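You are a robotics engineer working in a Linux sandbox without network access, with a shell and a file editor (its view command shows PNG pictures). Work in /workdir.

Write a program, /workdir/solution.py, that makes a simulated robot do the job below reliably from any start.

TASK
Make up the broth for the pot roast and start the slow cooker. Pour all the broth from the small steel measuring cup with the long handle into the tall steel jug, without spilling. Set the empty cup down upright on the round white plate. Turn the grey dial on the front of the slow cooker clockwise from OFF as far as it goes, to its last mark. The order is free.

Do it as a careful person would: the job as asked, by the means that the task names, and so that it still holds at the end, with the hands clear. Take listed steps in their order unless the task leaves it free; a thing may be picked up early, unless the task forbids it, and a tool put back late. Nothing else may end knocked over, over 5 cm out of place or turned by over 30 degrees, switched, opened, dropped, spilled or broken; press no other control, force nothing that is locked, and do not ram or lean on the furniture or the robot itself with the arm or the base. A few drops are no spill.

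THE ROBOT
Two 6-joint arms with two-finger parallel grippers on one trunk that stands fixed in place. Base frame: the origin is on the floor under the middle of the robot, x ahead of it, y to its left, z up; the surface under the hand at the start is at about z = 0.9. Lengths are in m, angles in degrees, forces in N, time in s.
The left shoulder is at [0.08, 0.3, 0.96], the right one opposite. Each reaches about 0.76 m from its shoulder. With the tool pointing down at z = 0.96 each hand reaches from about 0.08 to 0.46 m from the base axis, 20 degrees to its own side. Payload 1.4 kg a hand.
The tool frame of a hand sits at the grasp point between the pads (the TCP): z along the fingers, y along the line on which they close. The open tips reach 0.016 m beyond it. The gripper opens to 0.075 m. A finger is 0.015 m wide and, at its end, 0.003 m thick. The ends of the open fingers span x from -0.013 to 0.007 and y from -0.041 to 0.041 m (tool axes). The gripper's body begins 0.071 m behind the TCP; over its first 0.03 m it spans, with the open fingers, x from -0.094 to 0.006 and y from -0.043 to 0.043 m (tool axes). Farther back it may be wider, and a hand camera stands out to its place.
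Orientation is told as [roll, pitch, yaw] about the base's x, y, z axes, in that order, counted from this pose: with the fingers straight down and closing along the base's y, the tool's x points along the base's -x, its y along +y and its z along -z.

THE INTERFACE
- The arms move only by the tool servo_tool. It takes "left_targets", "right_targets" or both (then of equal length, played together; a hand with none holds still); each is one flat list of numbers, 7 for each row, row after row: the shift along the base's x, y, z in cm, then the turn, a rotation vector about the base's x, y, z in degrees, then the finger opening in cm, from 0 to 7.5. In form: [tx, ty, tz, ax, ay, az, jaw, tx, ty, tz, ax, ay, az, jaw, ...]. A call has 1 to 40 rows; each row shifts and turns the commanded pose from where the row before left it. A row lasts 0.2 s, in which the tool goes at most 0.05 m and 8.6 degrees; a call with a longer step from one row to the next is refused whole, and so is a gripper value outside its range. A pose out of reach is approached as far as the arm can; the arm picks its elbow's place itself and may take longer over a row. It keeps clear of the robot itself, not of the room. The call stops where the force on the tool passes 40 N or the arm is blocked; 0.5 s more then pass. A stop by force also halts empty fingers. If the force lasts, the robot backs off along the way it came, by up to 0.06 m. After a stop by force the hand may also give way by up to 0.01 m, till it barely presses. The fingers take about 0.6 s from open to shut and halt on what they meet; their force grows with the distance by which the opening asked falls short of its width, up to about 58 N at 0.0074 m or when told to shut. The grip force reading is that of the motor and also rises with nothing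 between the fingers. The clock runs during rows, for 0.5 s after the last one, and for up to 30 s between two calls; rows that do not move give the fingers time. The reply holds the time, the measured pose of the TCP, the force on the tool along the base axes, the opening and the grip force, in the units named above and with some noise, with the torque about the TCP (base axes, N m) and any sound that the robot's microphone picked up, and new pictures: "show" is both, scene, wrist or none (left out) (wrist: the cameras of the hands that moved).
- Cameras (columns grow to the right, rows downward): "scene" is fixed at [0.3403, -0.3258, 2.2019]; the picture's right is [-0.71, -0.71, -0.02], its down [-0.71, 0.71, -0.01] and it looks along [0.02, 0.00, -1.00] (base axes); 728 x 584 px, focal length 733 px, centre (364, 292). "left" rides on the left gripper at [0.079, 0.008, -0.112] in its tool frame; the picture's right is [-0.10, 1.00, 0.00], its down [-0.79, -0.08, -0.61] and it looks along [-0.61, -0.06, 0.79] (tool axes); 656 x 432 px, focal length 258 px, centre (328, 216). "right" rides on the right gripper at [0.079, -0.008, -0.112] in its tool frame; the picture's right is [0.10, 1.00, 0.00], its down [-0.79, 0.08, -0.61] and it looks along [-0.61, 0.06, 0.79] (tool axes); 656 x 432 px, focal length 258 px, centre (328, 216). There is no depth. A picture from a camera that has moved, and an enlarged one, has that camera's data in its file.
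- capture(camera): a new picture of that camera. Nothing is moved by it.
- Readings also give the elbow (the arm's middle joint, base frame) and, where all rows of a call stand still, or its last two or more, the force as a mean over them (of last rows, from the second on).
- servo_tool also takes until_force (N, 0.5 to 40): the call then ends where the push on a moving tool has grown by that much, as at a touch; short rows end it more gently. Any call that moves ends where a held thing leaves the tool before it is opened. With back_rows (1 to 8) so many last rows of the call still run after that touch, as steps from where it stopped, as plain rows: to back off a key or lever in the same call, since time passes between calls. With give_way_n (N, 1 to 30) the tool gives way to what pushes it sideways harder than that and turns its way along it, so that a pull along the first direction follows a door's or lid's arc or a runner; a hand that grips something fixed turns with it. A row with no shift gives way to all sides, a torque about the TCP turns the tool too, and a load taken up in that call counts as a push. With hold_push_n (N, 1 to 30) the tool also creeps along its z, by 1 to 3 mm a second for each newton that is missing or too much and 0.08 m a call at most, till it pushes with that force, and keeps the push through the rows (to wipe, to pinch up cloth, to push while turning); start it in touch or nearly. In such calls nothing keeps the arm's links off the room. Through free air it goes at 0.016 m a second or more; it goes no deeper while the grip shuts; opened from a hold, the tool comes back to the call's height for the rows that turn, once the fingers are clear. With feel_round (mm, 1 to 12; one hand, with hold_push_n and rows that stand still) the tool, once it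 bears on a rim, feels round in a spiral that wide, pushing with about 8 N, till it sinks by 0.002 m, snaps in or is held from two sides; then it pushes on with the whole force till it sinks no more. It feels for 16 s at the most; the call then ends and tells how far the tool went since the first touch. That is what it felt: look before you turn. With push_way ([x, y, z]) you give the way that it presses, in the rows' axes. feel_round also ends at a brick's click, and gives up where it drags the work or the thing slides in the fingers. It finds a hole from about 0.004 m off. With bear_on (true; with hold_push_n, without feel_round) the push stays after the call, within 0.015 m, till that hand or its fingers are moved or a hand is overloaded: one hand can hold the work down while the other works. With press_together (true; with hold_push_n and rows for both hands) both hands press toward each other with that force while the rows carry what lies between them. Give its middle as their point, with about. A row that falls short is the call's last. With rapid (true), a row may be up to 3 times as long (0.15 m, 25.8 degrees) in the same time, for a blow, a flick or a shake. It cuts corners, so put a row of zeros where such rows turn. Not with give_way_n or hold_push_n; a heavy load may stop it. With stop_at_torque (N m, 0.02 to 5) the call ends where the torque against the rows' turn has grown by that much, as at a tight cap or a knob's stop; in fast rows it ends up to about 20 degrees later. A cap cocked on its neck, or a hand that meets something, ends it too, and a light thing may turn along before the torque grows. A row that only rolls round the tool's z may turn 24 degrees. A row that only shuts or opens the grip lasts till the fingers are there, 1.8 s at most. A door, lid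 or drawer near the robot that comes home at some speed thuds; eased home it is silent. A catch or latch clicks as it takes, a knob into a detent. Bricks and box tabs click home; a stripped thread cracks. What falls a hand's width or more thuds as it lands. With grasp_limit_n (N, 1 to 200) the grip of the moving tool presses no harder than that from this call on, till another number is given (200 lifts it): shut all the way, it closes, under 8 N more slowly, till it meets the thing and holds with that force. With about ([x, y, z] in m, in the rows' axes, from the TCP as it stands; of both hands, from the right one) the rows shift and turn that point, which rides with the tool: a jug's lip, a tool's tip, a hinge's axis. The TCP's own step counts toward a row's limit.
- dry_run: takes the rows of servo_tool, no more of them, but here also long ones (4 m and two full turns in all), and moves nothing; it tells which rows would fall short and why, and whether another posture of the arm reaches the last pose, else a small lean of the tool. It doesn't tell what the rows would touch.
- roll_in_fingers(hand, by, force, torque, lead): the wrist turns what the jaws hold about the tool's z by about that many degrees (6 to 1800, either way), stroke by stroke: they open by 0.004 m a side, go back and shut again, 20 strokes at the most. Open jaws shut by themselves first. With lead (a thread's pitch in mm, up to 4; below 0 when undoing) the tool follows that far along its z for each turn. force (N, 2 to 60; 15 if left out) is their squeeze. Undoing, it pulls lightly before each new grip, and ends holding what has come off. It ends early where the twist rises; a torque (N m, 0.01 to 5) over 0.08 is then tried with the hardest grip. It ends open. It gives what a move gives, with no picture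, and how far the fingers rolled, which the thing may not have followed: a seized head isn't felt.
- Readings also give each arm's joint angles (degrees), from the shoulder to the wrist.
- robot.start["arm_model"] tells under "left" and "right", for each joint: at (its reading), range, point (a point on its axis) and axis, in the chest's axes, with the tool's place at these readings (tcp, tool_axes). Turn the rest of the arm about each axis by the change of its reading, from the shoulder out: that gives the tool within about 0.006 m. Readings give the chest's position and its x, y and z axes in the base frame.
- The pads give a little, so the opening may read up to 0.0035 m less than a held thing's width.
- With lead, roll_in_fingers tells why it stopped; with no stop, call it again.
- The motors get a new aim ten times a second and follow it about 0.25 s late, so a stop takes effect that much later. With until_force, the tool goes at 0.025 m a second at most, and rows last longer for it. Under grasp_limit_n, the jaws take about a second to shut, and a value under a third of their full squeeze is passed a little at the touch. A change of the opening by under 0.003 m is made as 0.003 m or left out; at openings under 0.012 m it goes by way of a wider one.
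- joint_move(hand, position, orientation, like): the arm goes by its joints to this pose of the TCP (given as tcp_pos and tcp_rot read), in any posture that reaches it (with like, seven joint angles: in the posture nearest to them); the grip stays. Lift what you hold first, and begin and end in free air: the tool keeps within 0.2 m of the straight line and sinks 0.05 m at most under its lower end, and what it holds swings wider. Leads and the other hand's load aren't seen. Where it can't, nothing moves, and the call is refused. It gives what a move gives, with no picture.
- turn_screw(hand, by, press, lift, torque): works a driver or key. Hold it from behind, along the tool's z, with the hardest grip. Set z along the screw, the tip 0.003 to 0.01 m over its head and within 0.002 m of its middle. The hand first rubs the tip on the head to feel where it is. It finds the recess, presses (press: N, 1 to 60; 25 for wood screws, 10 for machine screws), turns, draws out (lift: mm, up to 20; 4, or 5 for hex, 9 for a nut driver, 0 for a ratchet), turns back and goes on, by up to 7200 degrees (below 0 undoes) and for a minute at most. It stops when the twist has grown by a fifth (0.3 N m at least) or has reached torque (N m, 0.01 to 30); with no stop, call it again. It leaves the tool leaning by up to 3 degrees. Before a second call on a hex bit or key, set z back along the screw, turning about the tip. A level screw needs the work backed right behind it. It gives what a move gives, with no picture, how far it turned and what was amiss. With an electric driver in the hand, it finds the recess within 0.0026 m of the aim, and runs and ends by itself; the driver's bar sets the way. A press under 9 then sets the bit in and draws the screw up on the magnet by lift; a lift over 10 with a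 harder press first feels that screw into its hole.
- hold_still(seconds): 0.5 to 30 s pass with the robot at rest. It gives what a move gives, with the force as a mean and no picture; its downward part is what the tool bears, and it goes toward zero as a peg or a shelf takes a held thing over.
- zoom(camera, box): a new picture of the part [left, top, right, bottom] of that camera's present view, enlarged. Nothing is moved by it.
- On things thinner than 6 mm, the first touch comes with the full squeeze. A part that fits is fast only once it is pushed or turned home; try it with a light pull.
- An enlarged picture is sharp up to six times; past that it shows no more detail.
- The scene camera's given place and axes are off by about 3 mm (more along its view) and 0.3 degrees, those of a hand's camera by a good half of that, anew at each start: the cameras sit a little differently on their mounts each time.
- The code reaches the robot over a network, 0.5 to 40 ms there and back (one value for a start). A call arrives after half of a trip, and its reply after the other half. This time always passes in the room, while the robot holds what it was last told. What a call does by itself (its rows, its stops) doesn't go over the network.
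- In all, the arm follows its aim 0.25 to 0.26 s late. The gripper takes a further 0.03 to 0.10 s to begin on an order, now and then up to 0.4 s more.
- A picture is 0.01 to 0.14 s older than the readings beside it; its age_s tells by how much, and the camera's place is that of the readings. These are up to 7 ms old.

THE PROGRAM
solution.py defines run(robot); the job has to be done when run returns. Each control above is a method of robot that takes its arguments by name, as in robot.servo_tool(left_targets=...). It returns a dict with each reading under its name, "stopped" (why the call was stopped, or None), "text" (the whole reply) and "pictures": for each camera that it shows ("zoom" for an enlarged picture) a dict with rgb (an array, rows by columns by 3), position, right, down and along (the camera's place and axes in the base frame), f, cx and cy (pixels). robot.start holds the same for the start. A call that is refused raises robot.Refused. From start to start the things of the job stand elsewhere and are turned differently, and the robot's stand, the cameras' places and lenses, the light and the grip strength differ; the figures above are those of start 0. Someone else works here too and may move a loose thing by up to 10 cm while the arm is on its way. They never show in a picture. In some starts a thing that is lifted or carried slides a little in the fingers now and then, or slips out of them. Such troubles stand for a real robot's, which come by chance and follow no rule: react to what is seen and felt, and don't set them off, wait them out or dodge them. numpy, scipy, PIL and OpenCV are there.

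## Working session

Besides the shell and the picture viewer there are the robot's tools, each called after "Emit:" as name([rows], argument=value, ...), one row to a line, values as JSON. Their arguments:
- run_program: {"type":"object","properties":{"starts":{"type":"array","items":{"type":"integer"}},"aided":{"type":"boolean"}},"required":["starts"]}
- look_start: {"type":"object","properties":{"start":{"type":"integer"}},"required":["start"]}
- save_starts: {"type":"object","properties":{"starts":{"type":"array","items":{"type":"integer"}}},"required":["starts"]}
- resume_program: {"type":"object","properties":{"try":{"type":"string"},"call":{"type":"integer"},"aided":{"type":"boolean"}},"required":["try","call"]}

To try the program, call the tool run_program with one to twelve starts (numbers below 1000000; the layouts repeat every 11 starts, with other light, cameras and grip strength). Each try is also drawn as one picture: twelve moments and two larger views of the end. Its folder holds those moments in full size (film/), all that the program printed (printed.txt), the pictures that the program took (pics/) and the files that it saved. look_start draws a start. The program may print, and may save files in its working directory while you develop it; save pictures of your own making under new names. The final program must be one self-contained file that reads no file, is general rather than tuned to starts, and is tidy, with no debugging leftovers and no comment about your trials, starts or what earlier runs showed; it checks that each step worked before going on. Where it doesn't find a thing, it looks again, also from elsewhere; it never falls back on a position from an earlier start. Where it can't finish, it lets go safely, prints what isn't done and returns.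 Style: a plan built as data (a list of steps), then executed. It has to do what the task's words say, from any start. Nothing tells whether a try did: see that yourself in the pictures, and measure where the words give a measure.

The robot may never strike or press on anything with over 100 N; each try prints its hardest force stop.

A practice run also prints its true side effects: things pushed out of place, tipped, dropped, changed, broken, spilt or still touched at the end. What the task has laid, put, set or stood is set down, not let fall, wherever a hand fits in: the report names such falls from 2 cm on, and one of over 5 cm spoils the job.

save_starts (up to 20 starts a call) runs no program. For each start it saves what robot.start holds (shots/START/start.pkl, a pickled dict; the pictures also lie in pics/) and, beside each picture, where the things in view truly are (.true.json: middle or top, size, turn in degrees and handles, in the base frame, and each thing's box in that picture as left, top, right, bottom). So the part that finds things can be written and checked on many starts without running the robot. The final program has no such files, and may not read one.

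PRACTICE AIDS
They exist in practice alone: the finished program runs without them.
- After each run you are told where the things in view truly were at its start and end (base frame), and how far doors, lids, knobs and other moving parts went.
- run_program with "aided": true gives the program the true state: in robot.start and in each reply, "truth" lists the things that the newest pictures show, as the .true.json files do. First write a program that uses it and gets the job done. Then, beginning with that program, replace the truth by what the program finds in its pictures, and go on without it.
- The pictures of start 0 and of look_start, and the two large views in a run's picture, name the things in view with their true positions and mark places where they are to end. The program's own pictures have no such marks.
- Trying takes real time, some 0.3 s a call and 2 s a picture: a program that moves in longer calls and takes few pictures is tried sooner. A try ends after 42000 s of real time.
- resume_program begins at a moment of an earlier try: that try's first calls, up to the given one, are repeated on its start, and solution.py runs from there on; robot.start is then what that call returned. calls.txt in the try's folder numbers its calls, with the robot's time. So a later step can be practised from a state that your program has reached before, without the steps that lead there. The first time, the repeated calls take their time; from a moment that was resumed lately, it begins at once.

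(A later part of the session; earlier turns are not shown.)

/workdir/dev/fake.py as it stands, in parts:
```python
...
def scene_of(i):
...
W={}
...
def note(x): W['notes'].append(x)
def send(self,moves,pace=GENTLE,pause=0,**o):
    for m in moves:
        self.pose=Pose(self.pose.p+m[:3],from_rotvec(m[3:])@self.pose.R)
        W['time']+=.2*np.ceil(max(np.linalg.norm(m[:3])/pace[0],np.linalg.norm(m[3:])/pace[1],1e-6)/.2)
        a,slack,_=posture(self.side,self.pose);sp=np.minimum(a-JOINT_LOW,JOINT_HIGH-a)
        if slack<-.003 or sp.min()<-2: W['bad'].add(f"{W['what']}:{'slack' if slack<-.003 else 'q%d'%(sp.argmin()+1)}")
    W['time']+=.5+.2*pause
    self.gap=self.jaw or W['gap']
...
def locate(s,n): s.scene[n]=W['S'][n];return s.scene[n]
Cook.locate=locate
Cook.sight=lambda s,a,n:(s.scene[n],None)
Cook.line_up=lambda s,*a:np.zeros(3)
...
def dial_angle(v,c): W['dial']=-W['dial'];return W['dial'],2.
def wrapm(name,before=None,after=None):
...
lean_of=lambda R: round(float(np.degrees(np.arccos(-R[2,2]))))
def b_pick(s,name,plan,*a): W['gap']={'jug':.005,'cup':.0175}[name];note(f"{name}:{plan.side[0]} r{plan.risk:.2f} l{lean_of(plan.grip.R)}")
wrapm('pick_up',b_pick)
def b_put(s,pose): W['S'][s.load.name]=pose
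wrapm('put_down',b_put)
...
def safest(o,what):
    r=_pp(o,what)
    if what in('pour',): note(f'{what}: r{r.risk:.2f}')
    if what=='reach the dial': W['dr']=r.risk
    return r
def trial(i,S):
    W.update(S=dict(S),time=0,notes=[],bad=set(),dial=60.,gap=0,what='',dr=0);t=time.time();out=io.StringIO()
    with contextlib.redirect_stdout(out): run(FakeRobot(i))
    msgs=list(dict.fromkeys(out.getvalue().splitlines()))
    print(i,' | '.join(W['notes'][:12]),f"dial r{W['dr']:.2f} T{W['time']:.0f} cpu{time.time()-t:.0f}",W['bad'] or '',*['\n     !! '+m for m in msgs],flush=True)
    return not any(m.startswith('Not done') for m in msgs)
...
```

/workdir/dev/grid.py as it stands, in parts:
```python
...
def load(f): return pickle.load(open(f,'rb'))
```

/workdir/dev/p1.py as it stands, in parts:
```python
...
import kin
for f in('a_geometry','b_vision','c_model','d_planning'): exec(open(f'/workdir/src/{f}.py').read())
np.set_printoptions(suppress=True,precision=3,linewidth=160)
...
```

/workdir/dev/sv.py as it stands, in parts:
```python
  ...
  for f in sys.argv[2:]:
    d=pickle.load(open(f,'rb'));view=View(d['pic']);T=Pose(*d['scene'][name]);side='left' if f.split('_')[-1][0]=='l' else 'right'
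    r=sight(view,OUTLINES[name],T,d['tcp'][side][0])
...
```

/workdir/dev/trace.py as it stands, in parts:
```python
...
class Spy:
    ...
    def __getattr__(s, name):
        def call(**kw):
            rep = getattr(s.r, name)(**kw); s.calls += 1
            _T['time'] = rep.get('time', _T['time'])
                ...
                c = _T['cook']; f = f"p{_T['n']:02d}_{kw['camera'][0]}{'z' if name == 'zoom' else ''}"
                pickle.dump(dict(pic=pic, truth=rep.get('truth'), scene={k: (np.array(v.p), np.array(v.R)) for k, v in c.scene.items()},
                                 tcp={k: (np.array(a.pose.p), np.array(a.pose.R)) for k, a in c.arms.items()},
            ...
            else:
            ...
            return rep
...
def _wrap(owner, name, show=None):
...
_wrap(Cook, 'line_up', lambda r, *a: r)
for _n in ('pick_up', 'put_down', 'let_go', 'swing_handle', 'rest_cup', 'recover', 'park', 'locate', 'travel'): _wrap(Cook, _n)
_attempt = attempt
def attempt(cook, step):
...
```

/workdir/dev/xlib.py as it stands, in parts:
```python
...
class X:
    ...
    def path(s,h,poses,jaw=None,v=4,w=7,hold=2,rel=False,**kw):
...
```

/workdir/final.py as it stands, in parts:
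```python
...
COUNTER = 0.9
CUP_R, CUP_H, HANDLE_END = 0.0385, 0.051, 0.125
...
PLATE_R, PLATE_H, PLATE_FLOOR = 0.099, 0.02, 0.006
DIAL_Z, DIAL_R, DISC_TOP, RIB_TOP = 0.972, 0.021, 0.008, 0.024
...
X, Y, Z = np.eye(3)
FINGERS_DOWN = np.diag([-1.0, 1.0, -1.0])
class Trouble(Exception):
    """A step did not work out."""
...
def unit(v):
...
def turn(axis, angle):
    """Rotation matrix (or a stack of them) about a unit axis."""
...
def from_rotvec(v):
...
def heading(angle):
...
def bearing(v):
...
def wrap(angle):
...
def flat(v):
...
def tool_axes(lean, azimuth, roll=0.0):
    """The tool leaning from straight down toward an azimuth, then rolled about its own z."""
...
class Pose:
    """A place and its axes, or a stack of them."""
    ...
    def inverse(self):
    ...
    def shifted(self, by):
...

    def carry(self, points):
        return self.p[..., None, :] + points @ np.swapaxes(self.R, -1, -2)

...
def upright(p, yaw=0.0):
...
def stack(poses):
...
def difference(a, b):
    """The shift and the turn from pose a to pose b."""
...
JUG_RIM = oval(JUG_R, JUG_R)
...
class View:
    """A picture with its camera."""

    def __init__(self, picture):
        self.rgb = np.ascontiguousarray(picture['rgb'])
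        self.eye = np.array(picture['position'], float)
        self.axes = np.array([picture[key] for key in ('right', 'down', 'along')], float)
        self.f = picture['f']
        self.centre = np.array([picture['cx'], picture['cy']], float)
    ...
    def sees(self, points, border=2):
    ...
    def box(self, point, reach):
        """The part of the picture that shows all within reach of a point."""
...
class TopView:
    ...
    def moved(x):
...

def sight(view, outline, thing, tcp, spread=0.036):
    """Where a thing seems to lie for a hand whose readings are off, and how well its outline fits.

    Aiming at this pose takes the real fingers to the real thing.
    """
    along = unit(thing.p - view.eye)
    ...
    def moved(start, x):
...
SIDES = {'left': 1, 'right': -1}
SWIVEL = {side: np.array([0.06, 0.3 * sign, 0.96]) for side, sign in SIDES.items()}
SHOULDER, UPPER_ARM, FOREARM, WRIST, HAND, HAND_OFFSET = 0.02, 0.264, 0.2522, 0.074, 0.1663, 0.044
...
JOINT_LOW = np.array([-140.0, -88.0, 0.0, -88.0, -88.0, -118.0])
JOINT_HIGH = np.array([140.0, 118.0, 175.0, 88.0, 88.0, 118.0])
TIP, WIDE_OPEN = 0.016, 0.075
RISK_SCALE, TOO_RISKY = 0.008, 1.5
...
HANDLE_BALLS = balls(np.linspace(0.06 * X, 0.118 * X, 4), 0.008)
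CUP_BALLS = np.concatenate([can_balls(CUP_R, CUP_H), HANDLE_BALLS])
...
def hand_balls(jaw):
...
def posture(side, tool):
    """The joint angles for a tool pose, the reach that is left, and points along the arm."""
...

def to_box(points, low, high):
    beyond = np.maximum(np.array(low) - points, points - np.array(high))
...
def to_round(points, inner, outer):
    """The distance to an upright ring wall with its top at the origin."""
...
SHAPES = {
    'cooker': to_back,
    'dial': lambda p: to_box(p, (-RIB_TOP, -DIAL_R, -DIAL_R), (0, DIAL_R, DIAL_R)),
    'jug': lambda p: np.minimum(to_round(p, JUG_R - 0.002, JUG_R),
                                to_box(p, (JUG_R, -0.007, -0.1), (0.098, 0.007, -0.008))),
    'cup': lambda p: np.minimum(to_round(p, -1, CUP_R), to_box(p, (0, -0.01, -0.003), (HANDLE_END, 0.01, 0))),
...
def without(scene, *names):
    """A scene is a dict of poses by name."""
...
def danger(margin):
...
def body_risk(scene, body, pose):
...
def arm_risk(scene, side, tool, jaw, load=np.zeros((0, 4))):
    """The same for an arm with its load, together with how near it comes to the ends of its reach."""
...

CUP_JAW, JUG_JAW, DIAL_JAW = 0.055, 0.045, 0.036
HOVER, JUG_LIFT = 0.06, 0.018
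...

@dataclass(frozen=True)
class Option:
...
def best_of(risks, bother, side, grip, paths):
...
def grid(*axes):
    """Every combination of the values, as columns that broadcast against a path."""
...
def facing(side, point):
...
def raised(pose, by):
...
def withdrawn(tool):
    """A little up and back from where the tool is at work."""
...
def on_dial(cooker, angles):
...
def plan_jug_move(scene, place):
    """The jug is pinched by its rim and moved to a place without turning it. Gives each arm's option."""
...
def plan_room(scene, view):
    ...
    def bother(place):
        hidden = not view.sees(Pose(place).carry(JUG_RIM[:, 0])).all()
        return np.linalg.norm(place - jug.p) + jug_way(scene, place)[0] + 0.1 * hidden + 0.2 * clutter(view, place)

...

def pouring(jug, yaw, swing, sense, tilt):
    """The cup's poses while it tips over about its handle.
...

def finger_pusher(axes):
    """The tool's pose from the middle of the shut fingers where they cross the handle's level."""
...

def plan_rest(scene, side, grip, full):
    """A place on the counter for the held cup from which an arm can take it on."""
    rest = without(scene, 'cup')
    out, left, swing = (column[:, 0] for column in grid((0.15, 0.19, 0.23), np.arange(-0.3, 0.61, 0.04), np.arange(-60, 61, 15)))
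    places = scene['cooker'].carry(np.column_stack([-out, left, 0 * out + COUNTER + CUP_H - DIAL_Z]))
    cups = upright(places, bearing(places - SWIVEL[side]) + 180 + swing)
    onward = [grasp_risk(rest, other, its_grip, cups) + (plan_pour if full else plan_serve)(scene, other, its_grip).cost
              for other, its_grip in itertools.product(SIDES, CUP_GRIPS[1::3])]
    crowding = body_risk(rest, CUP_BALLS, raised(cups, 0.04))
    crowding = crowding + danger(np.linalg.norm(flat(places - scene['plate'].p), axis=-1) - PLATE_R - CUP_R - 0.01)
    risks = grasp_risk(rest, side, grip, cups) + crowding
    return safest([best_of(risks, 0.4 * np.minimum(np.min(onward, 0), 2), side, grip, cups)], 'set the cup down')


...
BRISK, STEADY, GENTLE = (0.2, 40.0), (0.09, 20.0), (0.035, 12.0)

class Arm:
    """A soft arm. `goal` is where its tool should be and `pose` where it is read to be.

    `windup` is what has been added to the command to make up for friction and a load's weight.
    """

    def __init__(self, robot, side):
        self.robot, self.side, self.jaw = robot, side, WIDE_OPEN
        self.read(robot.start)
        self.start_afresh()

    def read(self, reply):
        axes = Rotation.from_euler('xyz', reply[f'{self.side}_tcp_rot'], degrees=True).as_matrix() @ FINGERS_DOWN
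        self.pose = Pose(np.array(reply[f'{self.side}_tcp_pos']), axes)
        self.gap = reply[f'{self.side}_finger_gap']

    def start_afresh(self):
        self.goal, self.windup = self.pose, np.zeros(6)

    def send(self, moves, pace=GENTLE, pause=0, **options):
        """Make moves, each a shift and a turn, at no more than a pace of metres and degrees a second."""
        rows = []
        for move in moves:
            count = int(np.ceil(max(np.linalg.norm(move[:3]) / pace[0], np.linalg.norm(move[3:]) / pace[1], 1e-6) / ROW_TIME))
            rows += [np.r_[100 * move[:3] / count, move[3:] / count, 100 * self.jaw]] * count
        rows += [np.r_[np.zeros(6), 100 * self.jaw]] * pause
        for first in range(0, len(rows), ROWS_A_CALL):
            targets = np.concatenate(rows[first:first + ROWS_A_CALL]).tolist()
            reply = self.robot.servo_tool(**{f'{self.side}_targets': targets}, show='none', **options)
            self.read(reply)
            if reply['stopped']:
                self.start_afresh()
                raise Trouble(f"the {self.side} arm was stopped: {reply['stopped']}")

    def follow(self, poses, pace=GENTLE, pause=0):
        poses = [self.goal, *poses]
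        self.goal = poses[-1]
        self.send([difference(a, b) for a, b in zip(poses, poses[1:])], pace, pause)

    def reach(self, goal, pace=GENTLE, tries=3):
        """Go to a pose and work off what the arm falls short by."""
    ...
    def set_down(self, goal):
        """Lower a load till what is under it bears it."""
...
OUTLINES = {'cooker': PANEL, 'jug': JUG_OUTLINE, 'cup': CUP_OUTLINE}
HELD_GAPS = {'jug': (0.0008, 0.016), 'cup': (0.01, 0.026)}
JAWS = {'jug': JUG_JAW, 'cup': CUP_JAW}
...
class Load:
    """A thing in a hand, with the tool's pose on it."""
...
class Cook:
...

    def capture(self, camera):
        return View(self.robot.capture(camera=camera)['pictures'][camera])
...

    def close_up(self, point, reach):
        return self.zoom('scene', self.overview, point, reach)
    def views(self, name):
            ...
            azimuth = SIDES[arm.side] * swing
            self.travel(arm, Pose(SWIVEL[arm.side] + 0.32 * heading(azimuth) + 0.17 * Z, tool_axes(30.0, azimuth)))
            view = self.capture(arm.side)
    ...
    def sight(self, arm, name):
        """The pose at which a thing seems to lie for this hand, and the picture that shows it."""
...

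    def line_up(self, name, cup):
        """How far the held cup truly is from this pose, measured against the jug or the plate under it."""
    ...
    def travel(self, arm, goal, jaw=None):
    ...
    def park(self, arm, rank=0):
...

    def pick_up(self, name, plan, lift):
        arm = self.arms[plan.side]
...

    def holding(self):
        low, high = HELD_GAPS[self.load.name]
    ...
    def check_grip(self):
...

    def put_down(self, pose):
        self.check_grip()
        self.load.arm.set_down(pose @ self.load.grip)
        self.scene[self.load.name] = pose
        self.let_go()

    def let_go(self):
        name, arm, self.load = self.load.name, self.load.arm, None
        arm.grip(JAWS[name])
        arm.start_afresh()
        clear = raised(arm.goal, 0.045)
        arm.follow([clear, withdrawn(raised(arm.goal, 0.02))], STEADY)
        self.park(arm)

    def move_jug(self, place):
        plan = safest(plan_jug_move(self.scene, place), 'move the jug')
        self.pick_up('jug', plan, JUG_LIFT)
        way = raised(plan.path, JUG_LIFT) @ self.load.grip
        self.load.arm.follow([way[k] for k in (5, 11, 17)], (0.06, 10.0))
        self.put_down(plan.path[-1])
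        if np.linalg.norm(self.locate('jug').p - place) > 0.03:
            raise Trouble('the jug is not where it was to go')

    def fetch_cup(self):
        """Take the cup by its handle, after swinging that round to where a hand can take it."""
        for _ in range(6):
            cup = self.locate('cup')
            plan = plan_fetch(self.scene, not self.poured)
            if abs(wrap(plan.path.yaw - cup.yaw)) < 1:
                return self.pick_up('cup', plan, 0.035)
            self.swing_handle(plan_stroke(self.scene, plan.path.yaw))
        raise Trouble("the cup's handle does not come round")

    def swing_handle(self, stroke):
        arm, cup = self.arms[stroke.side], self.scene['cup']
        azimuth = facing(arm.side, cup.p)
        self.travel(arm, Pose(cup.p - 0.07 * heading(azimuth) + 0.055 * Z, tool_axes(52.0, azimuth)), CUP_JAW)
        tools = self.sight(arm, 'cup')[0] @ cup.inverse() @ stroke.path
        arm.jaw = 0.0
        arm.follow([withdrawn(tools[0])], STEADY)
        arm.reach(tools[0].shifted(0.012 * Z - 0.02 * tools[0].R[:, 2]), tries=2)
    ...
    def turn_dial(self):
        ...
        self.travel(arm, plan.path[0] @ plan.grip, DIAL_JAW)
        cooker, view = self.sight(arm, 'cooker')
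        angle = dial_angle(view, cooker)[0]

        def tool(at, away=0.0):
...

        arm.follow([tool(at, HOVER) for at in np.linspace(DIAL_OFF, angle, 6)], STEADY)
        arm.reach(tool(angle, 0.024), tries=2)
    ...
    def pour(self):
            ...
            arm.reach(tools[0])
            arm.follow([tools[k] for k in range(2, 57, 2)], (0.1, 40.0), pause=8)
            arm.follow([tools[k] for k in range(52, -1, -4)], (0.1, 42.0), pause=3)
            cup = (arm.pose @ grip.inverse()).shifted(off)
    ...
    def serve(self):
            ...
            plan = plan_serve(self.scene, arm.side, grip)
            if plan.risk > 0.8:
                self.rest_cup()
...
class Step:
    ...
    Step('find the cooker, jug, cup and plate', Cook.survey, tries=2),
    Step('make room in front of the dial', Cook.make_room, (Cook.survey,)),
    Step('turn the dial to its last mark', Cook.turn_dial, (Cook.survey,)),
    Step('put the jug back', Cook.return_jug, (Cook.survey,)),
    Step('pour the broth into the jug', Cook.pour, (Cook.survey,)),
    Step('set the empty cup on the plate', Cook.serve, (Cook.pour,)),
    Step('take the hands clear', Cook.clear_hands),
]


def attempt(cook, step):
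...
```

View /workdir/m.png

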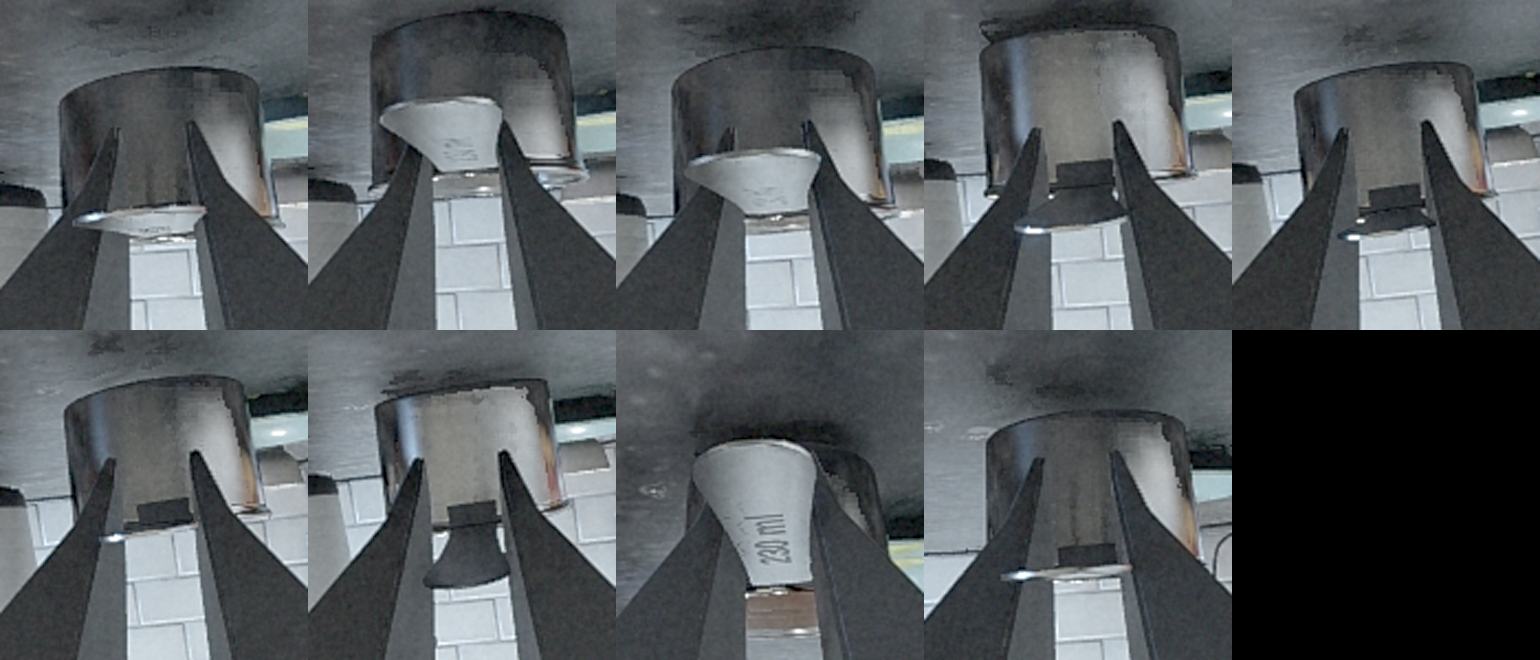

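```bash
cd /workdir && cat > dev/p3.py <<'E'
exec(open('/workdir/dev/fake.py').read().split('W={}')[0])
def terms(scene,side,tool,jaw):
    angles,slack,limbs=posture(side,tool);body=hand_balls(jaw)
    mid=np.concatenate([tool.carry(body[:,:3]),limbs],-2);rad=np.r_[body[:,3],[.045]*5]
    sp=np.minimum(angles-JOINT_LOW,JOINT_HIGH-angles).reshape(-1,6).min(0)
    d={'slack':slack.min(),f'q{sp.argmin()+1}':sp.min()/1000,'counter':(mid[...,2]-.9-rad).min()}
    for n,p in scene.items(): d[n]=(SHAPES[n](p.inverse().carry(mid))-rad).min()
    return {k:int(v*1000) for k,v in d.items() if v<.03}
if __name__=='__main__':
 for i in range(11):
  S=scene_of(i);cup=S['cup'];rest=without(S,'cup');out=[]
  for side in SIDES:
    best=[]
    for roll,phi,lean in itertools.product((-90,90),np.arange(-20,121,10),(84,)):
        g=Pose(np.array([.1,0,-.001]),tool_axes(lean,180.-np.sign(roll)*phi,roll));t=cup@g
        back=t.shifted(-.05*t.R[:,2]);ts=stack([t,back,raised(back,.07)])
        body=hand_balls(.03);cupr=danger((to_round(cup.inverse().carry(ts.carry(body[:,:3])),-1,CUP_R)-body[:,3]).min())
        best.append((float(arm_risk(rest,side,ts,.03).max()+cupr),roll,phi,ts))
    best.sort(key=lambda b:b[0]);r,roll,phi,ts=best[0]
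    print(i,side[0],f'{min(r,99):.2f} roll {roll} phi {phi}',terms(rest,side,ts,.03),posture(side,ts[0])[0].round(),'ok:',[(b[1],int(b[2])) for b in best if b[0]<.6][:8])
E
python3 dev/p3.py
```

```text
0 l 99.00 roll 90 phi 100 {'slack': -220, 'q3': 13, 'counter': 13} [-74.  88.  14.  -0.  59.  80.] ok: []
0 r 0.25 roll 90 phi 100 {'q4': 13, 'counter': 13} [-42.  22. 147. -72.  27.  87.] ok: [(90, 100), (90, 110), (90, 90), (90, 120)]
1 l 0.20 roll 90 phi 0 {'counter': 13} [-67.  39. 112. -52.  50.  83.] ok: [(90, 0), (90, 10), (90, -10), (90, 20), (90, 30), (-90, 0), (-90, -10), (90, 40)]
1 r 0.20 roll -90 phi 10 {'q5': 17, 'counter': 13} [ 56.  22. 142. -62. -62. -78.] ok: [(-90, 10), (-90, 20), (90, -10), (-90, 30), (-90, 0)]
2 l 0.20 roll 90 phi -10 {'q5': 22, 'counter': 13} [-54.  25. 139. -62.  58.  80.] ok: [(90, -10), (90, 0), (90, -20), (-90, 10), (90, 10), (-90, 20), (90, 60), (90, 20)]
2 r 0.20 roll -90 phi 20 {'counter': 13} [ 65.  39. 112. -52. -50. -83.] ok: [(-90, 20), (-90, 30), (-90, 40), (-90, 10), (-90, 80), (-90, 50), (-90, 90), (-90, 70)]
3 l 0.21 roll 90 phi 100 {'counter': 13} [-35.  53.  86. -42.  23.  87.] ok: [(90, 100), (90, 110), (90, 90), (90, 120)]
3 r 0.22 roll 90 phi 100 {'q6': 20, 'counter': 13} [ 36.  53.  84. -38. -48.  97.] ok: [(90, 100), (90, 110), (90, 90)]
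4 l 0.38 roll -90 phi 120 {'q6': 18, 'counter': 13, 'plate': 20} [-26.  45.  99. -45.  51. -97.] ok: [(-90, 120)]
4 r 0.41 roll -90 phi 120 {'slack': 27, 'q6': 29, 'counter': 13, 'plate': 20} [ 43.  70.  52. -25. -17. -88.] ok: [(-90, 120)]
5 l 0.42 roll -90 phi 120 {'counter': 13, 'plate': 17} [-15.  63.  64. -30. -40. -85.] ok: [(-90, 120)]
5 r 19.26 roll 90 phi 120 {'slack': 24, 'counter': 13, 'jug': -23} [ 13.  70.  50. -20.  52.  82.] ok: []
6 l 0.20 roll 90 phi -10 {'q5': 26, 'counter': 13} [-50.  31. 127. -58.  55.  81.] ok: [(90, -10), (90, 0), (90, -20), (-90, 10), (-90, 20), (90, 10), (-90, 0), (90, 20)]
6 r 0.20 roll -90 phi 20 {'counter': 13} [ 58.  40. 111. -53. -43. -84.] ok: [(-90, 20), (-90, 10), (-90, 30), (90, -20), (90, -10), (-90, 0), (90, 0), (-90, 40)]
7 l 1.43 roll -90 phi 120 {'q5': 27, 'counter': 13, 'cooker': 15, 'plate': -1} [ -6.  66.  59. -23. -56. -81.] ok: []
7 r 0.39 roll 90 phi 120 {'slack': 22, 'counter': 13} [ 21.  72.  48. -22.  36.  86.] ok: [(90, 120)]
8 l 0.20 roll -90 phi 80 {'q6': 24, 'counter': 13} [-23.  42. 107. -52.  30. -93.] ok: [(-90, 80), (-90, 70), (-90, 90), (-90, 60), (90, -20), (-90, 100), (-90, 50), (90, -10)]
8 r 0.20 roll -90 phi 90 {'counter': 13} [ 44.  66.  60. -29. -27. -87.] ok: [(-90, 90), (-90, 100), (-90, 80)]
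9 l 0.20 roll 90 phi 30 {'counter': 13} [-52.  47.  96. -44.  50.  83.] ok: [(90, 30), (90, 40), (90, 20), (90, 50), (-90, -20), (90, 10), (90, 60), (90, 70)]
9 r 0.20 roll -90 phi -20 {'q4': 26, 'counter': 13} [ 44.  36. 119. -58. -34. -86.] ok: [(-90, -20), (90, -20), (-90, -10), (90, -10), (-90, 0), (90, 0), (-90, 30), (90, 20)]
10 l 0.69 roll 90 phi 120 {'slack': 19, 'q6': 29, 'counter': 13, 'jug': 10} [-38.  73.  46. -22.  13.  89.] ok: []
10 r 0.57 roll 90 phi 120 {'q6': 18, 'counter': 13, 'jug': 10} [ 27.  55.  80. -35. -52.  98.] ok: [(90, 120)]
```

```bash
cd /workdir && cp -r src src_edge && python3 - <<'E'
def sub(p,old,new):
    s=open(p).read();assert old in s,(p,old);open(p,'w').write(s.replace(old,new))
def cut(p,a,b,new):
    s=open(p).read();i=s.index(a);j=s.index(b,i) if b else len(s);open(p,'w').write(s[:i]+new+s[j:])
A,B,C,D,E_,F=[f'src/{n}.py' for n in('a_geometry','b_vision','c_model','d_planning','e_motion','f_job')]
sub(A,'''    def carry(self, points):''','''    def moved(self, by):
        """The pose after a shift and a turn."""
        return Pose(self.p + by[:3], from_rotvec(by[3:]) @ self.R)

    def carry(self, points):''')
sub(B,'''    """A picture with its camera."""

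    def __init__(self, picture):
        self.rgb = np.ascontiguousarray(picture['rgb'])
        self.eye = np.array(picture['position'], float)
        self.axes = np.array([picture[key] for key in ('right', 'down', 'along')], float)
''','''    """A picture with its camera, whose given place may be corrected."""

    def __init__(self, picture, correction=upright(np.zeros(3))):
        self.rgb = np.ascontiguousarray(picture['rgb'])
        self.eye = correction.carry(np.array([picture['position']], float))[0]
        self.axes = np.array([picture[key] for key in ('right', 'down', 'along')], float) @ correction.R.T
''')
sub(B,'''    """Where a thing seems to lie for a hand whose readings are off, and how well its outline fits.

    Aiming at this pose takes the real fingers to the real thing.
    """''','''    """Where a thing seems to lie for a hand whose readings are off, and how well its outline fits."""''')
sub(C,'''def to_box(''','''def joint_effects(side, tool, point):
    """How a point on the tool shifts and turns for a degree at each joint."""
    x, z = tool.R[:, 0], tool.R[:, 2]
    wrist, limbs = tool.p - HAND * z - HAND_OFFSET * x, posture(side, tool)[2]
    across = unit(np.cross(Z, wrist - SWIVEL[side]))
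    axes = np.array([Z, across, across, across, unit(np.cross(across, z)), z])
    pivots = np.array([SWIVEL[side], SWIVEL[side], limbs[-1], limbs[0], wrist, wrist])
    return np.hstack([np.radians(np.cross(axes, point - pivots)), axes]).T


def to_box(''')
cut(D,'CUP_JAW, JUG_JAW','@dataclass','''CUP_JAW, JUG_JAW, DIAL_JAW = 0.036, 0.045, 0.036
HOVER, JUG_LIFT = 0.06, 0.018
DIAL_OVERTURN, DIAL_SQUEEZE, FULL_TILT = 12.0, 35, 112.0
# The fingers lie flat on and under the handle, with the cup on the side of the hand's camera.
CUP_GRIPS = [Pose(np.array([0.102, 0, -0.001]), tool_axes(90.0, 180.0 - sense * skew, 90.0 * sense))
             for sense in (-1, 1) for skew in range(-20, 121, 10)]


''')
cut(D,'def pouring(','def finger_pusher','''def dipped(tool):
    """A level tool pointed a little downward, which lifts the hand's body off the counter."""
    return tool @ Pose(np.zeros(3), turn(X, 6.0 * tool.R[..., 2, 1]))


def cup_approach(tool):
    """The tool's poses on its way to a cup's handle: above, before and at it."""
    tool = dipped(tool)
    before = tool.shifted(-0.055 * unit(flat(tool.R[..., 2])))
    return [raised(before, HOVER), before, tool]


def grasp_risk(scene, side, grip, cups):
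    """The risk of coming to the handle of cups that stand at these poses, or of leaving it."""
    return np.max([arm_risk({**scene, 'cup': cups}, side, tool, CUP_JAW) for tool in cup_approach(cups @ grip)], 0)


def held_toward(grip, place, azimuth):
    """The poses of a level cup for a tool that points toward an azimuth."""
    return upright(place, azimuth - bearing(grip.R[:, 2]))


def pouring(jug, grip, azimuth, tilt):
    """The cup's poses while the wrist rolls to tip it over.

    Some broth runs down the wall and drips off the bottom edge, so lip and bottom edge are both
    kept over the jug's mouth.
    """
    spout = unit(flat(grip.R[:, 0]))
    level = held_toward(grip, jug.p, azimuth)
    ahead = 0.5 * CUP_H * np.sin(np.radians(tilt)) - 0.011
    above = 0.02 + CUP_H * np.maximum(np.cos(np.radians(tilt)), 0)
    lip = Pose(ahead[:, None] * spout + above[:, None] * Z, turn(np.cross(Z, spout), tilt))
    return level @ lip @ Pose(-CUP_R * spout)


def plan_pour(scene, side, grip):
    swing, = grid(np.arange(-70, 71, 10))
    cups = pouring(scene['jug'], grip, facing(side, scene['jug'].p) + swing, np.linspace(0, FULL_TILT, 29))
    risks = arm_risk(without(scene, 'cup'), side, cups[:, ::4] @ grip, 0.003)
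    risks = risks + body_risk(without(scene, 'cup', 'jug'), CUP_BALLS, cups[:, ::4])
    return best_of(risks.max(-1), 0.001 * np.abs(swing), side, grip, cups)


def plan_serve(scene, side, grip):
    """The cup stands in the plate's middle, or a little toward the hand if that keeps it off the rim."""
    swing, aside = (column[:, 0] for column in grid(np.arange(-70, 71, 10), (0, 0.012)))
    middle = scene['plate'].p + (PLATE_FLOOR + CUP_H - PLATE_H) * Z
    toward_hand = unit(flat(grip.carry(np.array([[0, 0, -0.08]]))[0]))
    cups = held_toward(grip, middle, facing(side, middle) + swing) @ Pose(aside[:, None] * toward_hand)
    return best_of(grasp_risk(scene, side, grip, cups), 0.001 * np.abs(swing) + 10 * aside, side, grip, cups)


def plan_fetch(scene, full):
    """The arm and grip for the cup. The path is the pose in which the cup has to stand for that.

    After pouring, a cup that this grip can't get to the plate is set down and taken anew.
    """
    cup = scene['cup']
    swings = np.arange(-180.0, 180.0, 10.0)
    cups = upright(cup.p, cup.yaw + swings)
    crowding = body_risk(without(scene, 'cup'), HANDLE_BALLS, cups)
    options = []
    for side, grip in itertools.product(SIDES, CUP_GRIPS):
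        risks = grasp_risk(scene, side, grip, cups)
        if risks.min() < TOO_RISKY:
            serve = plan_serve(scene, side, grip)
            use = plan_pour(scene, side, grip) if full else serve
            risks = np.where(swings, ndimage.maximum_filter1d(risks, 3, mode='wrap') + crowding, risks)
            bother = np.where(swings, 0.8 + 0.001 * np.abs(swings), 0)
            best = best_of(risks, bother + use.cost + full * min(serve.cost, 1.3), side, grip, cups)
            options.append(replace(best, risk=max(best.risk, use.risk)))
    return safest(options, 'take the cup where it has to go')


def plan_look(scene, side, axes):
    """A pose with these axes from which the hand's camera sees the whole cup."""
    height, back = (column[:, 0] for column in grid((0.09, 0.115, 0.14), (0.05, 0.075)))
    middle = scene['cup'].carry(0.045 * X[None])[0]
    tools = Pose(middle + height[:, None] * Z - back[:, None] * unit(flat(axes[:, 2])), axes)
    return tools[np.argmin(arm_risk(scene, side, tools, CUP_JAW) + 2 * (height + back))]


''')
cut(D,'def plan_rest(',None,'''def plan_rest(scene, side, grip, full):
    """A place on the counter for the held cup from which an arm can take it on."""
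    rest = without(scene, 'cup')
    out, left, swing = (column[:, 0] for column in grid((0.17, 0.22), np.arange(-0.3, 0.61, 0.05), (-50, -25, 0, 25, 50)))
    places = scene['cooker'].carry(np.column_stack([-out, left, 0 * out + COUNTER + CUP_H - DIAL_Z]))
    cups = held_toward(grip, places, bearing(places - SWIVEL[side]) + swing)
    onward = [grasp_risk(rest, other, its_grip, cups) + (plan_pour if full else plan_serve)(scene, other, its_grip).cost
              for other, its_grip in itertools.product(SIDES, CUP_GRIPS[2::5])]
    crowding = body_risk(rest, CUP_BALLS, raised(cups, 0.04))
    crowding = crowding + danger(np.linalg.norm(flat(places - scene['plate'].p), axis=-1) - PLATE_R - CUP_R - 0.01)
    risks = grasp_risk(rest, side, grip, cups) + crowding
    return safest([best_of(risks, 0.4 * np.minimum(np.min(onward, 0), 3), side, grip, cups)], 'set the cup down')
''')
sub(D,"+ 0.1 * hidden +","+ 0.5 * hidden +")
cut(E_,'class Arm:','    def send(','''class Arm:
    """A soft arm. `goal` is where its tool should be and `pose` where it is reckoned to be.

    `bias` is what the joints' readings and the scene camera's place are off by, as far as the hand's
    camera has shown it. `windup` is what has been added to the command to make up for friction and
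    a load's weight.
    """
    BIAS_SPREAD = np.array([1.0, 1.2, 1.5, 2.5, 2.5, 3.0, 0.006, 0.006, 0.001])
    SIGHT_SPREAD = np.array([0.0005, 0.0005, 0.0005, 1.2, 1.2, 1.2])

    def __init__(self, robot, side):
        self.robot, self.side, self.jaw, self.bias = robot, side, WIDE_OPEN, np.zeros(9)
        self.read(robot.start)
        self.start_afresh()

    def read(self, reply):
        axes = Rotation.from_euler('xyz', reply[f'{self.side}_tcp_rot'], degrees=True).as_matrix() @ FINGERS_DOWN
        self.reading = Pose(np.array(reply[f'{self.side}_tcp_pos']), axes)
        self.gap = reply[f'{self.side}_finger_gap']

    def start_afresh(self):
        self.goal, self.windup = self.pose, np.zeros(6)

    def effects(self, reading, point):
        return np.hstack([joint_effects(self.side, reading, point), np.eye(6, 3)])

    def error(self, reading):
        return self.effects(reading, reading.p) @ self.bias

    @property
    def pose(self):
        return self.reading.moved(self.error(self.reading))

    def aim(self, pose):
        """What the arm reads when its tool is at a pose."""
        return pose.moved(-self.error(pose.moved(-self.error(pose))))

    def learn(self, seeming, real):
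        """Put the likeliest share of the blame on each joint for a thing seen off its place."""
        effects = self.effects(self.reading, self.reading.p + seeming.p - self.pose.p)
        spread = effects * self.BIAS_SPREAD ** 2
        expected = spread @ effects.T + np.diag(self.SIGHT_SPREAD ** 2)
        self.bias = self.bias + spread.T @ np.linalg.solve(expected, difference(seeming, real))
        self.start_afresh()

''')
sub(E_,'''        poses = [self.goal, *poses]
        self.goal = poses[-1]
        self.send([difference(a, b) for a, b in zip(poses, poses[1:])], pace, pause)''','''        aims = [self.aim(pose) for pose in (self.goal, *poses)]
        self.goal = poses[-1]
        self.send([difference(a, b) for a, b in zip(aims, aims[1:])], pace, pause)''')
cut(F,'    def capture(','    def close_up','''    def view(self, camera, picture):
        arm = self.arms.get(camera)
        return View(picture, arm.pose @ arm.reading.inverse()) if arm else View(picture)

    def capture(self, camera):
        return self.view(camera, self.robot.capture(camera=camera)['pictures'][camera])

    def zoom(self, camera, view, point, reach):
        return self.view(camera, self.robot.zoom(camera=camera, box=view.box(point, reach))['pictures']['zoom'])

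''')
sub(F,"Pose(SWIVEL[arm.side] + 0.32 * heading(azimuth) + 0.17 * Z, tool_axes(30.0, azimuth)))",
      "Pose(SWIVEL[arm.side] + 0.38 * heading(azimuth) + 0.28 * Z,\n                                  tool_axes(60.0, azimuth, 90.0 * SIDES[arm.side])))")
cut(F,'    def sight(','    def line_up','''    def sight(self, arm, name, spot):
        """Let the hand's camera show how the hand stands to a spot on a thing."""
        thing, view = self.scene[name], self.capture(arm.side)
        if name == 'cooker':
            view = self.zoom(arm.side, view, thing.carry(-0.04 * Y[None])[0], 0.1)
        found = sight(view, OUTLINES[name], thing, arm.pose.p)
        if not found:
            raise Trouble(f'the {name} is not where it was')
        arm.learn(found[0] @ Pose(spot), thing @ Pose(spot))
        return view, found[0]

''')
cut(F,'    def pick_up(','    def holding','''    def take(self, name, arm, grip):
        self.homes.setdefault(name, self.scene[name])
        arm.grip(0.0)
        arm.start_afresh()
        self.load = Load(name, arm, grip)
        self.check_grip()

''')
cut(F,'    def put_down(','    def fetch_cup','''    def put_down(self, pose):
        self.check_grip()
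        tool = pose @ self.load.grip
        self.load.arm.set_down(dipped(tool) if self.load.name == 'cup' else tool)
        self.scene[self.load.name] = pose
        self.let_go()

    def let_go(self):
        name, arm, self.load = self.load.name, self.load.arm, None
        arm.grip(JAWS[name])
        arm.start_afresh()
        if name == 'cup':
            clear = arm.goal.shifted(0.004 * Z - 0.06 * unit(flat(arm.goal.R[:, 2])))
        else:
            clear = raised(arm.goal, 0.045)
        arm.follow([clear], GENTLE)
        arm.follow([raised(clear, 0.04)], STEADY)
        self.park(arm)

    def move_jug(self, place):
        plan = safest(plan_jug_move(self.scene, place), 'move the jug')
        arm, tool = self.arms[plan.side], self.scene['jug'] @ plan.grip
        self.travel(arm, withdrawn(raised(tool, 0.01)), JUG_JAW)
        self.sight(arm, 'jug', plan.grip.p)
        arm.reach(raised(tool, 0.042), STEADY, tries=1)
        arm.reach(tool)
        self.take('jug', arm, self.scene['jug'].inverse() @ arm.pose)
        way = raised(plan.path, JUG_LIFT) @ self.load.grip
        arm.reach(way[0], tries=4)
        self.check_grip()
        arm.follow([way[k] for k in (5, 11, 17)], (0.06, 10.0))
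        self.put_down(plan.path[-1])
        if np.linalg.norm(self.locate('jug').p - place) > 0.03:
            raise Trouble('the jug is not where it was to go')

    def lift_cup(self, plan):
        arm, tool = self.arms[plan.side], self.scene['cup'] @ plan.grip
        above, before, at = cup_approach(tool)
        self.travel(arm, plan_look(self.scene, arm.side, at.R), CUP_JAW)
        self.sight(arm, 'cup', plan.grip.p)
        arm.follow([Pose(flat(above.p) + arm.goal.p[2] * Z, at.R), raised(before, 0.02)], STEADY)
        arm.reach(raised(before, 0.01), tries=1)
        arm.reach(before, tries=2)
        arm.reach(at, tries=2)
        self.take('cup', arm, plan.grip)
        arm.follow([raised(at, 0.012)])
        arm.reach(raised(tool, 0.035))
        self.check_grip()

''')
sub(F,"return self.pick_up('cup', plan, 0.035)","return self.lift_cup(plan)")
sub(F,'''        self.travel(arm, Pose(cup.p - 0.07 * heading(azimuth) + 0.055 * Z, tool_axes(52.0, azimuth)), CUP_JAW)
        tools = self.sight(arm, 'cup')[0] @ cup.inverse() @ stroke.path
''','''        self.travel(arm, plan_look(self.scene, arm.side, tool_axes(84.0, azimuth, 90.0)), CUP_JAW)
        self.sight(arm, 'cup', 0.1 * X)
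        tools = stroke.path
''')
sub(F,"arm.follow([withdrawn(tools[0])], STEADY)","self.travel(arm, withdrawn(tools[0]))")
cut(F,"        cooker, view = self.sight(arm, 'cooker')\n        angle","        arm.follow([tool(at, HOVER) for",'''        angle = dial_angle(*self.sight(arm, 'cooker', np.zeros(3)))[0]

        def tool(at, away=0.0):
            return on_dial(self.scene['cooker'], at) @ Pose(-away * X) @ plan.grip

''')
sub(F,"""        cooker, view = self.sight(arm, 'cooker')
        angle = dial_angle(view, cooker)[0]
        self.park""","""        angle = dial_angle(*self.sight(arm, 'cooker', np.zeros(3)))[0]
        self.park""")
sub(F,"""            arm.follow([tools[k] for k in range(2, 57, 2)], (0.1, 40.0), pause=8)
            arm.follow([tools[k] for k in range(52, -1, -4)], (0.1, 42.0), pause=3)""","""            arm.follow([tools[k] for k in range(1, 29)], (0.1, 40.0), pause=8)
            arm.follow([tools[k] for k in range(26, -1, -2)], (0.12, 42.0), pause=3)""")
sub(F,"'cup': (0.01, 0.026)","'cup': (-1, 0.008)")
sub(F,"if plan.risk > 0.8:","if plan.risk > TOO_RISKY:")
cut(F,"    Step('make room in front","    Step('take the hands clear'","""    Step('pour the broth into the jug', Cook.pour, (Cook.survey,)),
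    Step('set the empty cup on the plate', Cook.serve, (Cook.pour,)),
    Step('make room in front of the dial', Cook.make_room, (Cook.survey,), tries=6),
    Step('turn the dial to its last mark', Cook.turn_dial, (Cook.survey,)),
    Step('put the jug back', Cook.return_jug, (Cook.survey,), tries=6),
""")
# harness
p='dev/fake.py'
sub(p,"self.pose=Pose(self.pose.p+m[:3],from_rotvec(m[3:])@self.pose.R)","self.reading=self.reading.moved(m)")
sub(p,"posture(self.side,self.pose)","posture(self.side,self.reading)")
sub(p,"Cook.sight=lambda s,a,n:(s.scene[n],None)","Cook.sight=lambda s,a,n,p:(None,s.scene[n])")
cut(p,"def b_pick(","def b_put","""def b_take(s,name,arm,grip): W['gap']={'jug':.005,'cup':.002}[name]
wrapm('take',b_take)
wrapm('lift_cup',lambda s,plan:note(f"cup:{plan.side[0]} r{plan.risk:.2f} c{plan.cost:.2f} phi{abs(wrap(bearing(plan.grip.R[:,2])-180)):.0f}"))
wrapm('move_jug',lambda s,place:note(f"jug>{s.scene['cooker'].inverse().carry(place[None])[0,:2].round(2)}"+('' if s.overview.sees(Pose(place).carry(JUG_RIM[:,0])).all() else 'HIDDEN')))
_ps=plan_serve
def plan_serve(*a): r=_ps(*a);W['sr']=r.risk;return r
""")
sub(p,"if what in('pour',): note(f'{what}: r{r.risk:.2f}')","if what in('pour','move the jug'): note(f'{what[:4]}:{r.side[0]} r{r.risk:.2f}')")
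sub(p,'''f"dial r{W['dr']:.2f}''','''f"serve r{W.get('sr',0):.2f} dial r{W['dr']:.2f}''')
p='dev/trace.py'
sub(p,"('pick_up', 'put_down',","('lift_cup', 'move_jug', 'put_down',")
sub(p,"pickle.dump(dict(pic=pic,","a = c.arms.get(kw['camera']); K = a and a.pose @ a.reading.inverse()\n                pickle.dump(dict(pic=pic, fix=K and (np.array(K.p), np.array(K.R)),")
sub(p,"_attempt = attempt","_wrap(Arm, 'learn', lambda r, s, *a: f'{s.bias[:6].round(1)} {(s.bias[6:] * 1000).round()}')\n_attempt = attempt")
sub('dev/sv.py',"view=View(d['pic'])","view=View(d['pic'],Pose(*d['fix'])) if d.get('fix') else View(d['pic'])")
E
python3 dev/fake.py
```

```text
0 cup:r r0.41 c1.00 phi100 | pour:r r0.00 | jug>[-0.13  0.24] | move:r r0.28 | jug>[-0.13  0.01] | move:r r0.28 serve r0.46 dial r0.36 T129 cpu3 
1 cup:l r0.36 c0.86 phi40 | pour:l r0.00 | jug>[-0.2   0.27] | move:r r0.22 | jug>[-0.23  0.14] | move:r r0.22 serve r0.49 dial r0.36 T129 cpu3 
2 cup:r r0.35 c0.84 phi40 | pour:r r0.00 | jug>[-0.17 -0.24] | move:r r0.24 | jug>[-0.14  0.03] | move:r r0.24 serve r0.48 dial r0.36 T139 cpu4 
3 cup:r r0.46 c1.35 phi90 | pour:r r0.00 | jug>[-0.2   0.24] | move:r r0.36 | jug>[-0.22  0.04] | move:r r0.36 serve r0.74 dial r0.72 T149 cpu4 
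4 swing:l r0.38 86>156 | cup:r r0.35 c0.84 phi40 | pour:r r0.00 | jug>[-0.2   0.27] | move:r r0.67 | jug>[-0.12  0.12] | move:r r0.67 serve r0.49 dial r0.57 T172 cpu6 {'let_go:slack'}
5 swing:r r0.31 5>60 | cup:r r0.39 c1.69 phi120 | pour:r r0.01 | rest | cup:l r0.49 c0.84 phi70 | jug>[-0.2   0.24] | move:r r0.29 | jug>[-0.15  0.06] | move:r r0.29 serve r0.49 dial r0.57 T201 cpu7 
6 cup:r r0.37 c0.87 phi30 | pour:r r0.00 | jug>[-0.2   0.27] | move:r r0.26 | jug>[-0.2   0.09] | move:r r0.26 serve r0.50 dial r0.36 T140 cpu3 
7 swing:l r0.14 -3>-63 | cup:r r0.36 c0.85 phi60 | pour:r r0.00 | jug>[-0.13 -0.21] | move:r r0.30 | jug>[-0.12 -0.04] | move:r r0.30 serve r0.48 dial r0.72 T173 cpu6 
8 cup:l r0.35 c0.86 phi70 | pour:l r0.01 serve r0.49 dial r0.72 T63 cpu4  
     !! Trying to make room in front of the dial: there is no safe way to move the jug aside. 
     !! Not done: make room in front of the dial. 
     !! Trying to turn the dial to its last mark: there is no safe way to reach the dial. 
     !! Not done: turn the dial to its last mark.
9 cup:r r0.36 c0.84 phi40 | pour:r r0.00 | jug>[-0.2   0.24] | move:r r0.29 | jug>[-0.17 -0.  ] | move:r r0.29 serve r0.48 dial r0.54 T143 cpu3 
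10 cup:r r0.71 c1.65 phi120 | pour:r r0.00 | jug>[-0.2   0.24] | move:r r0.29 | jug>[-0.18  0.  ] | move:r r0.29 serve r0.79 dial r0.57 T147 cpu3 
```

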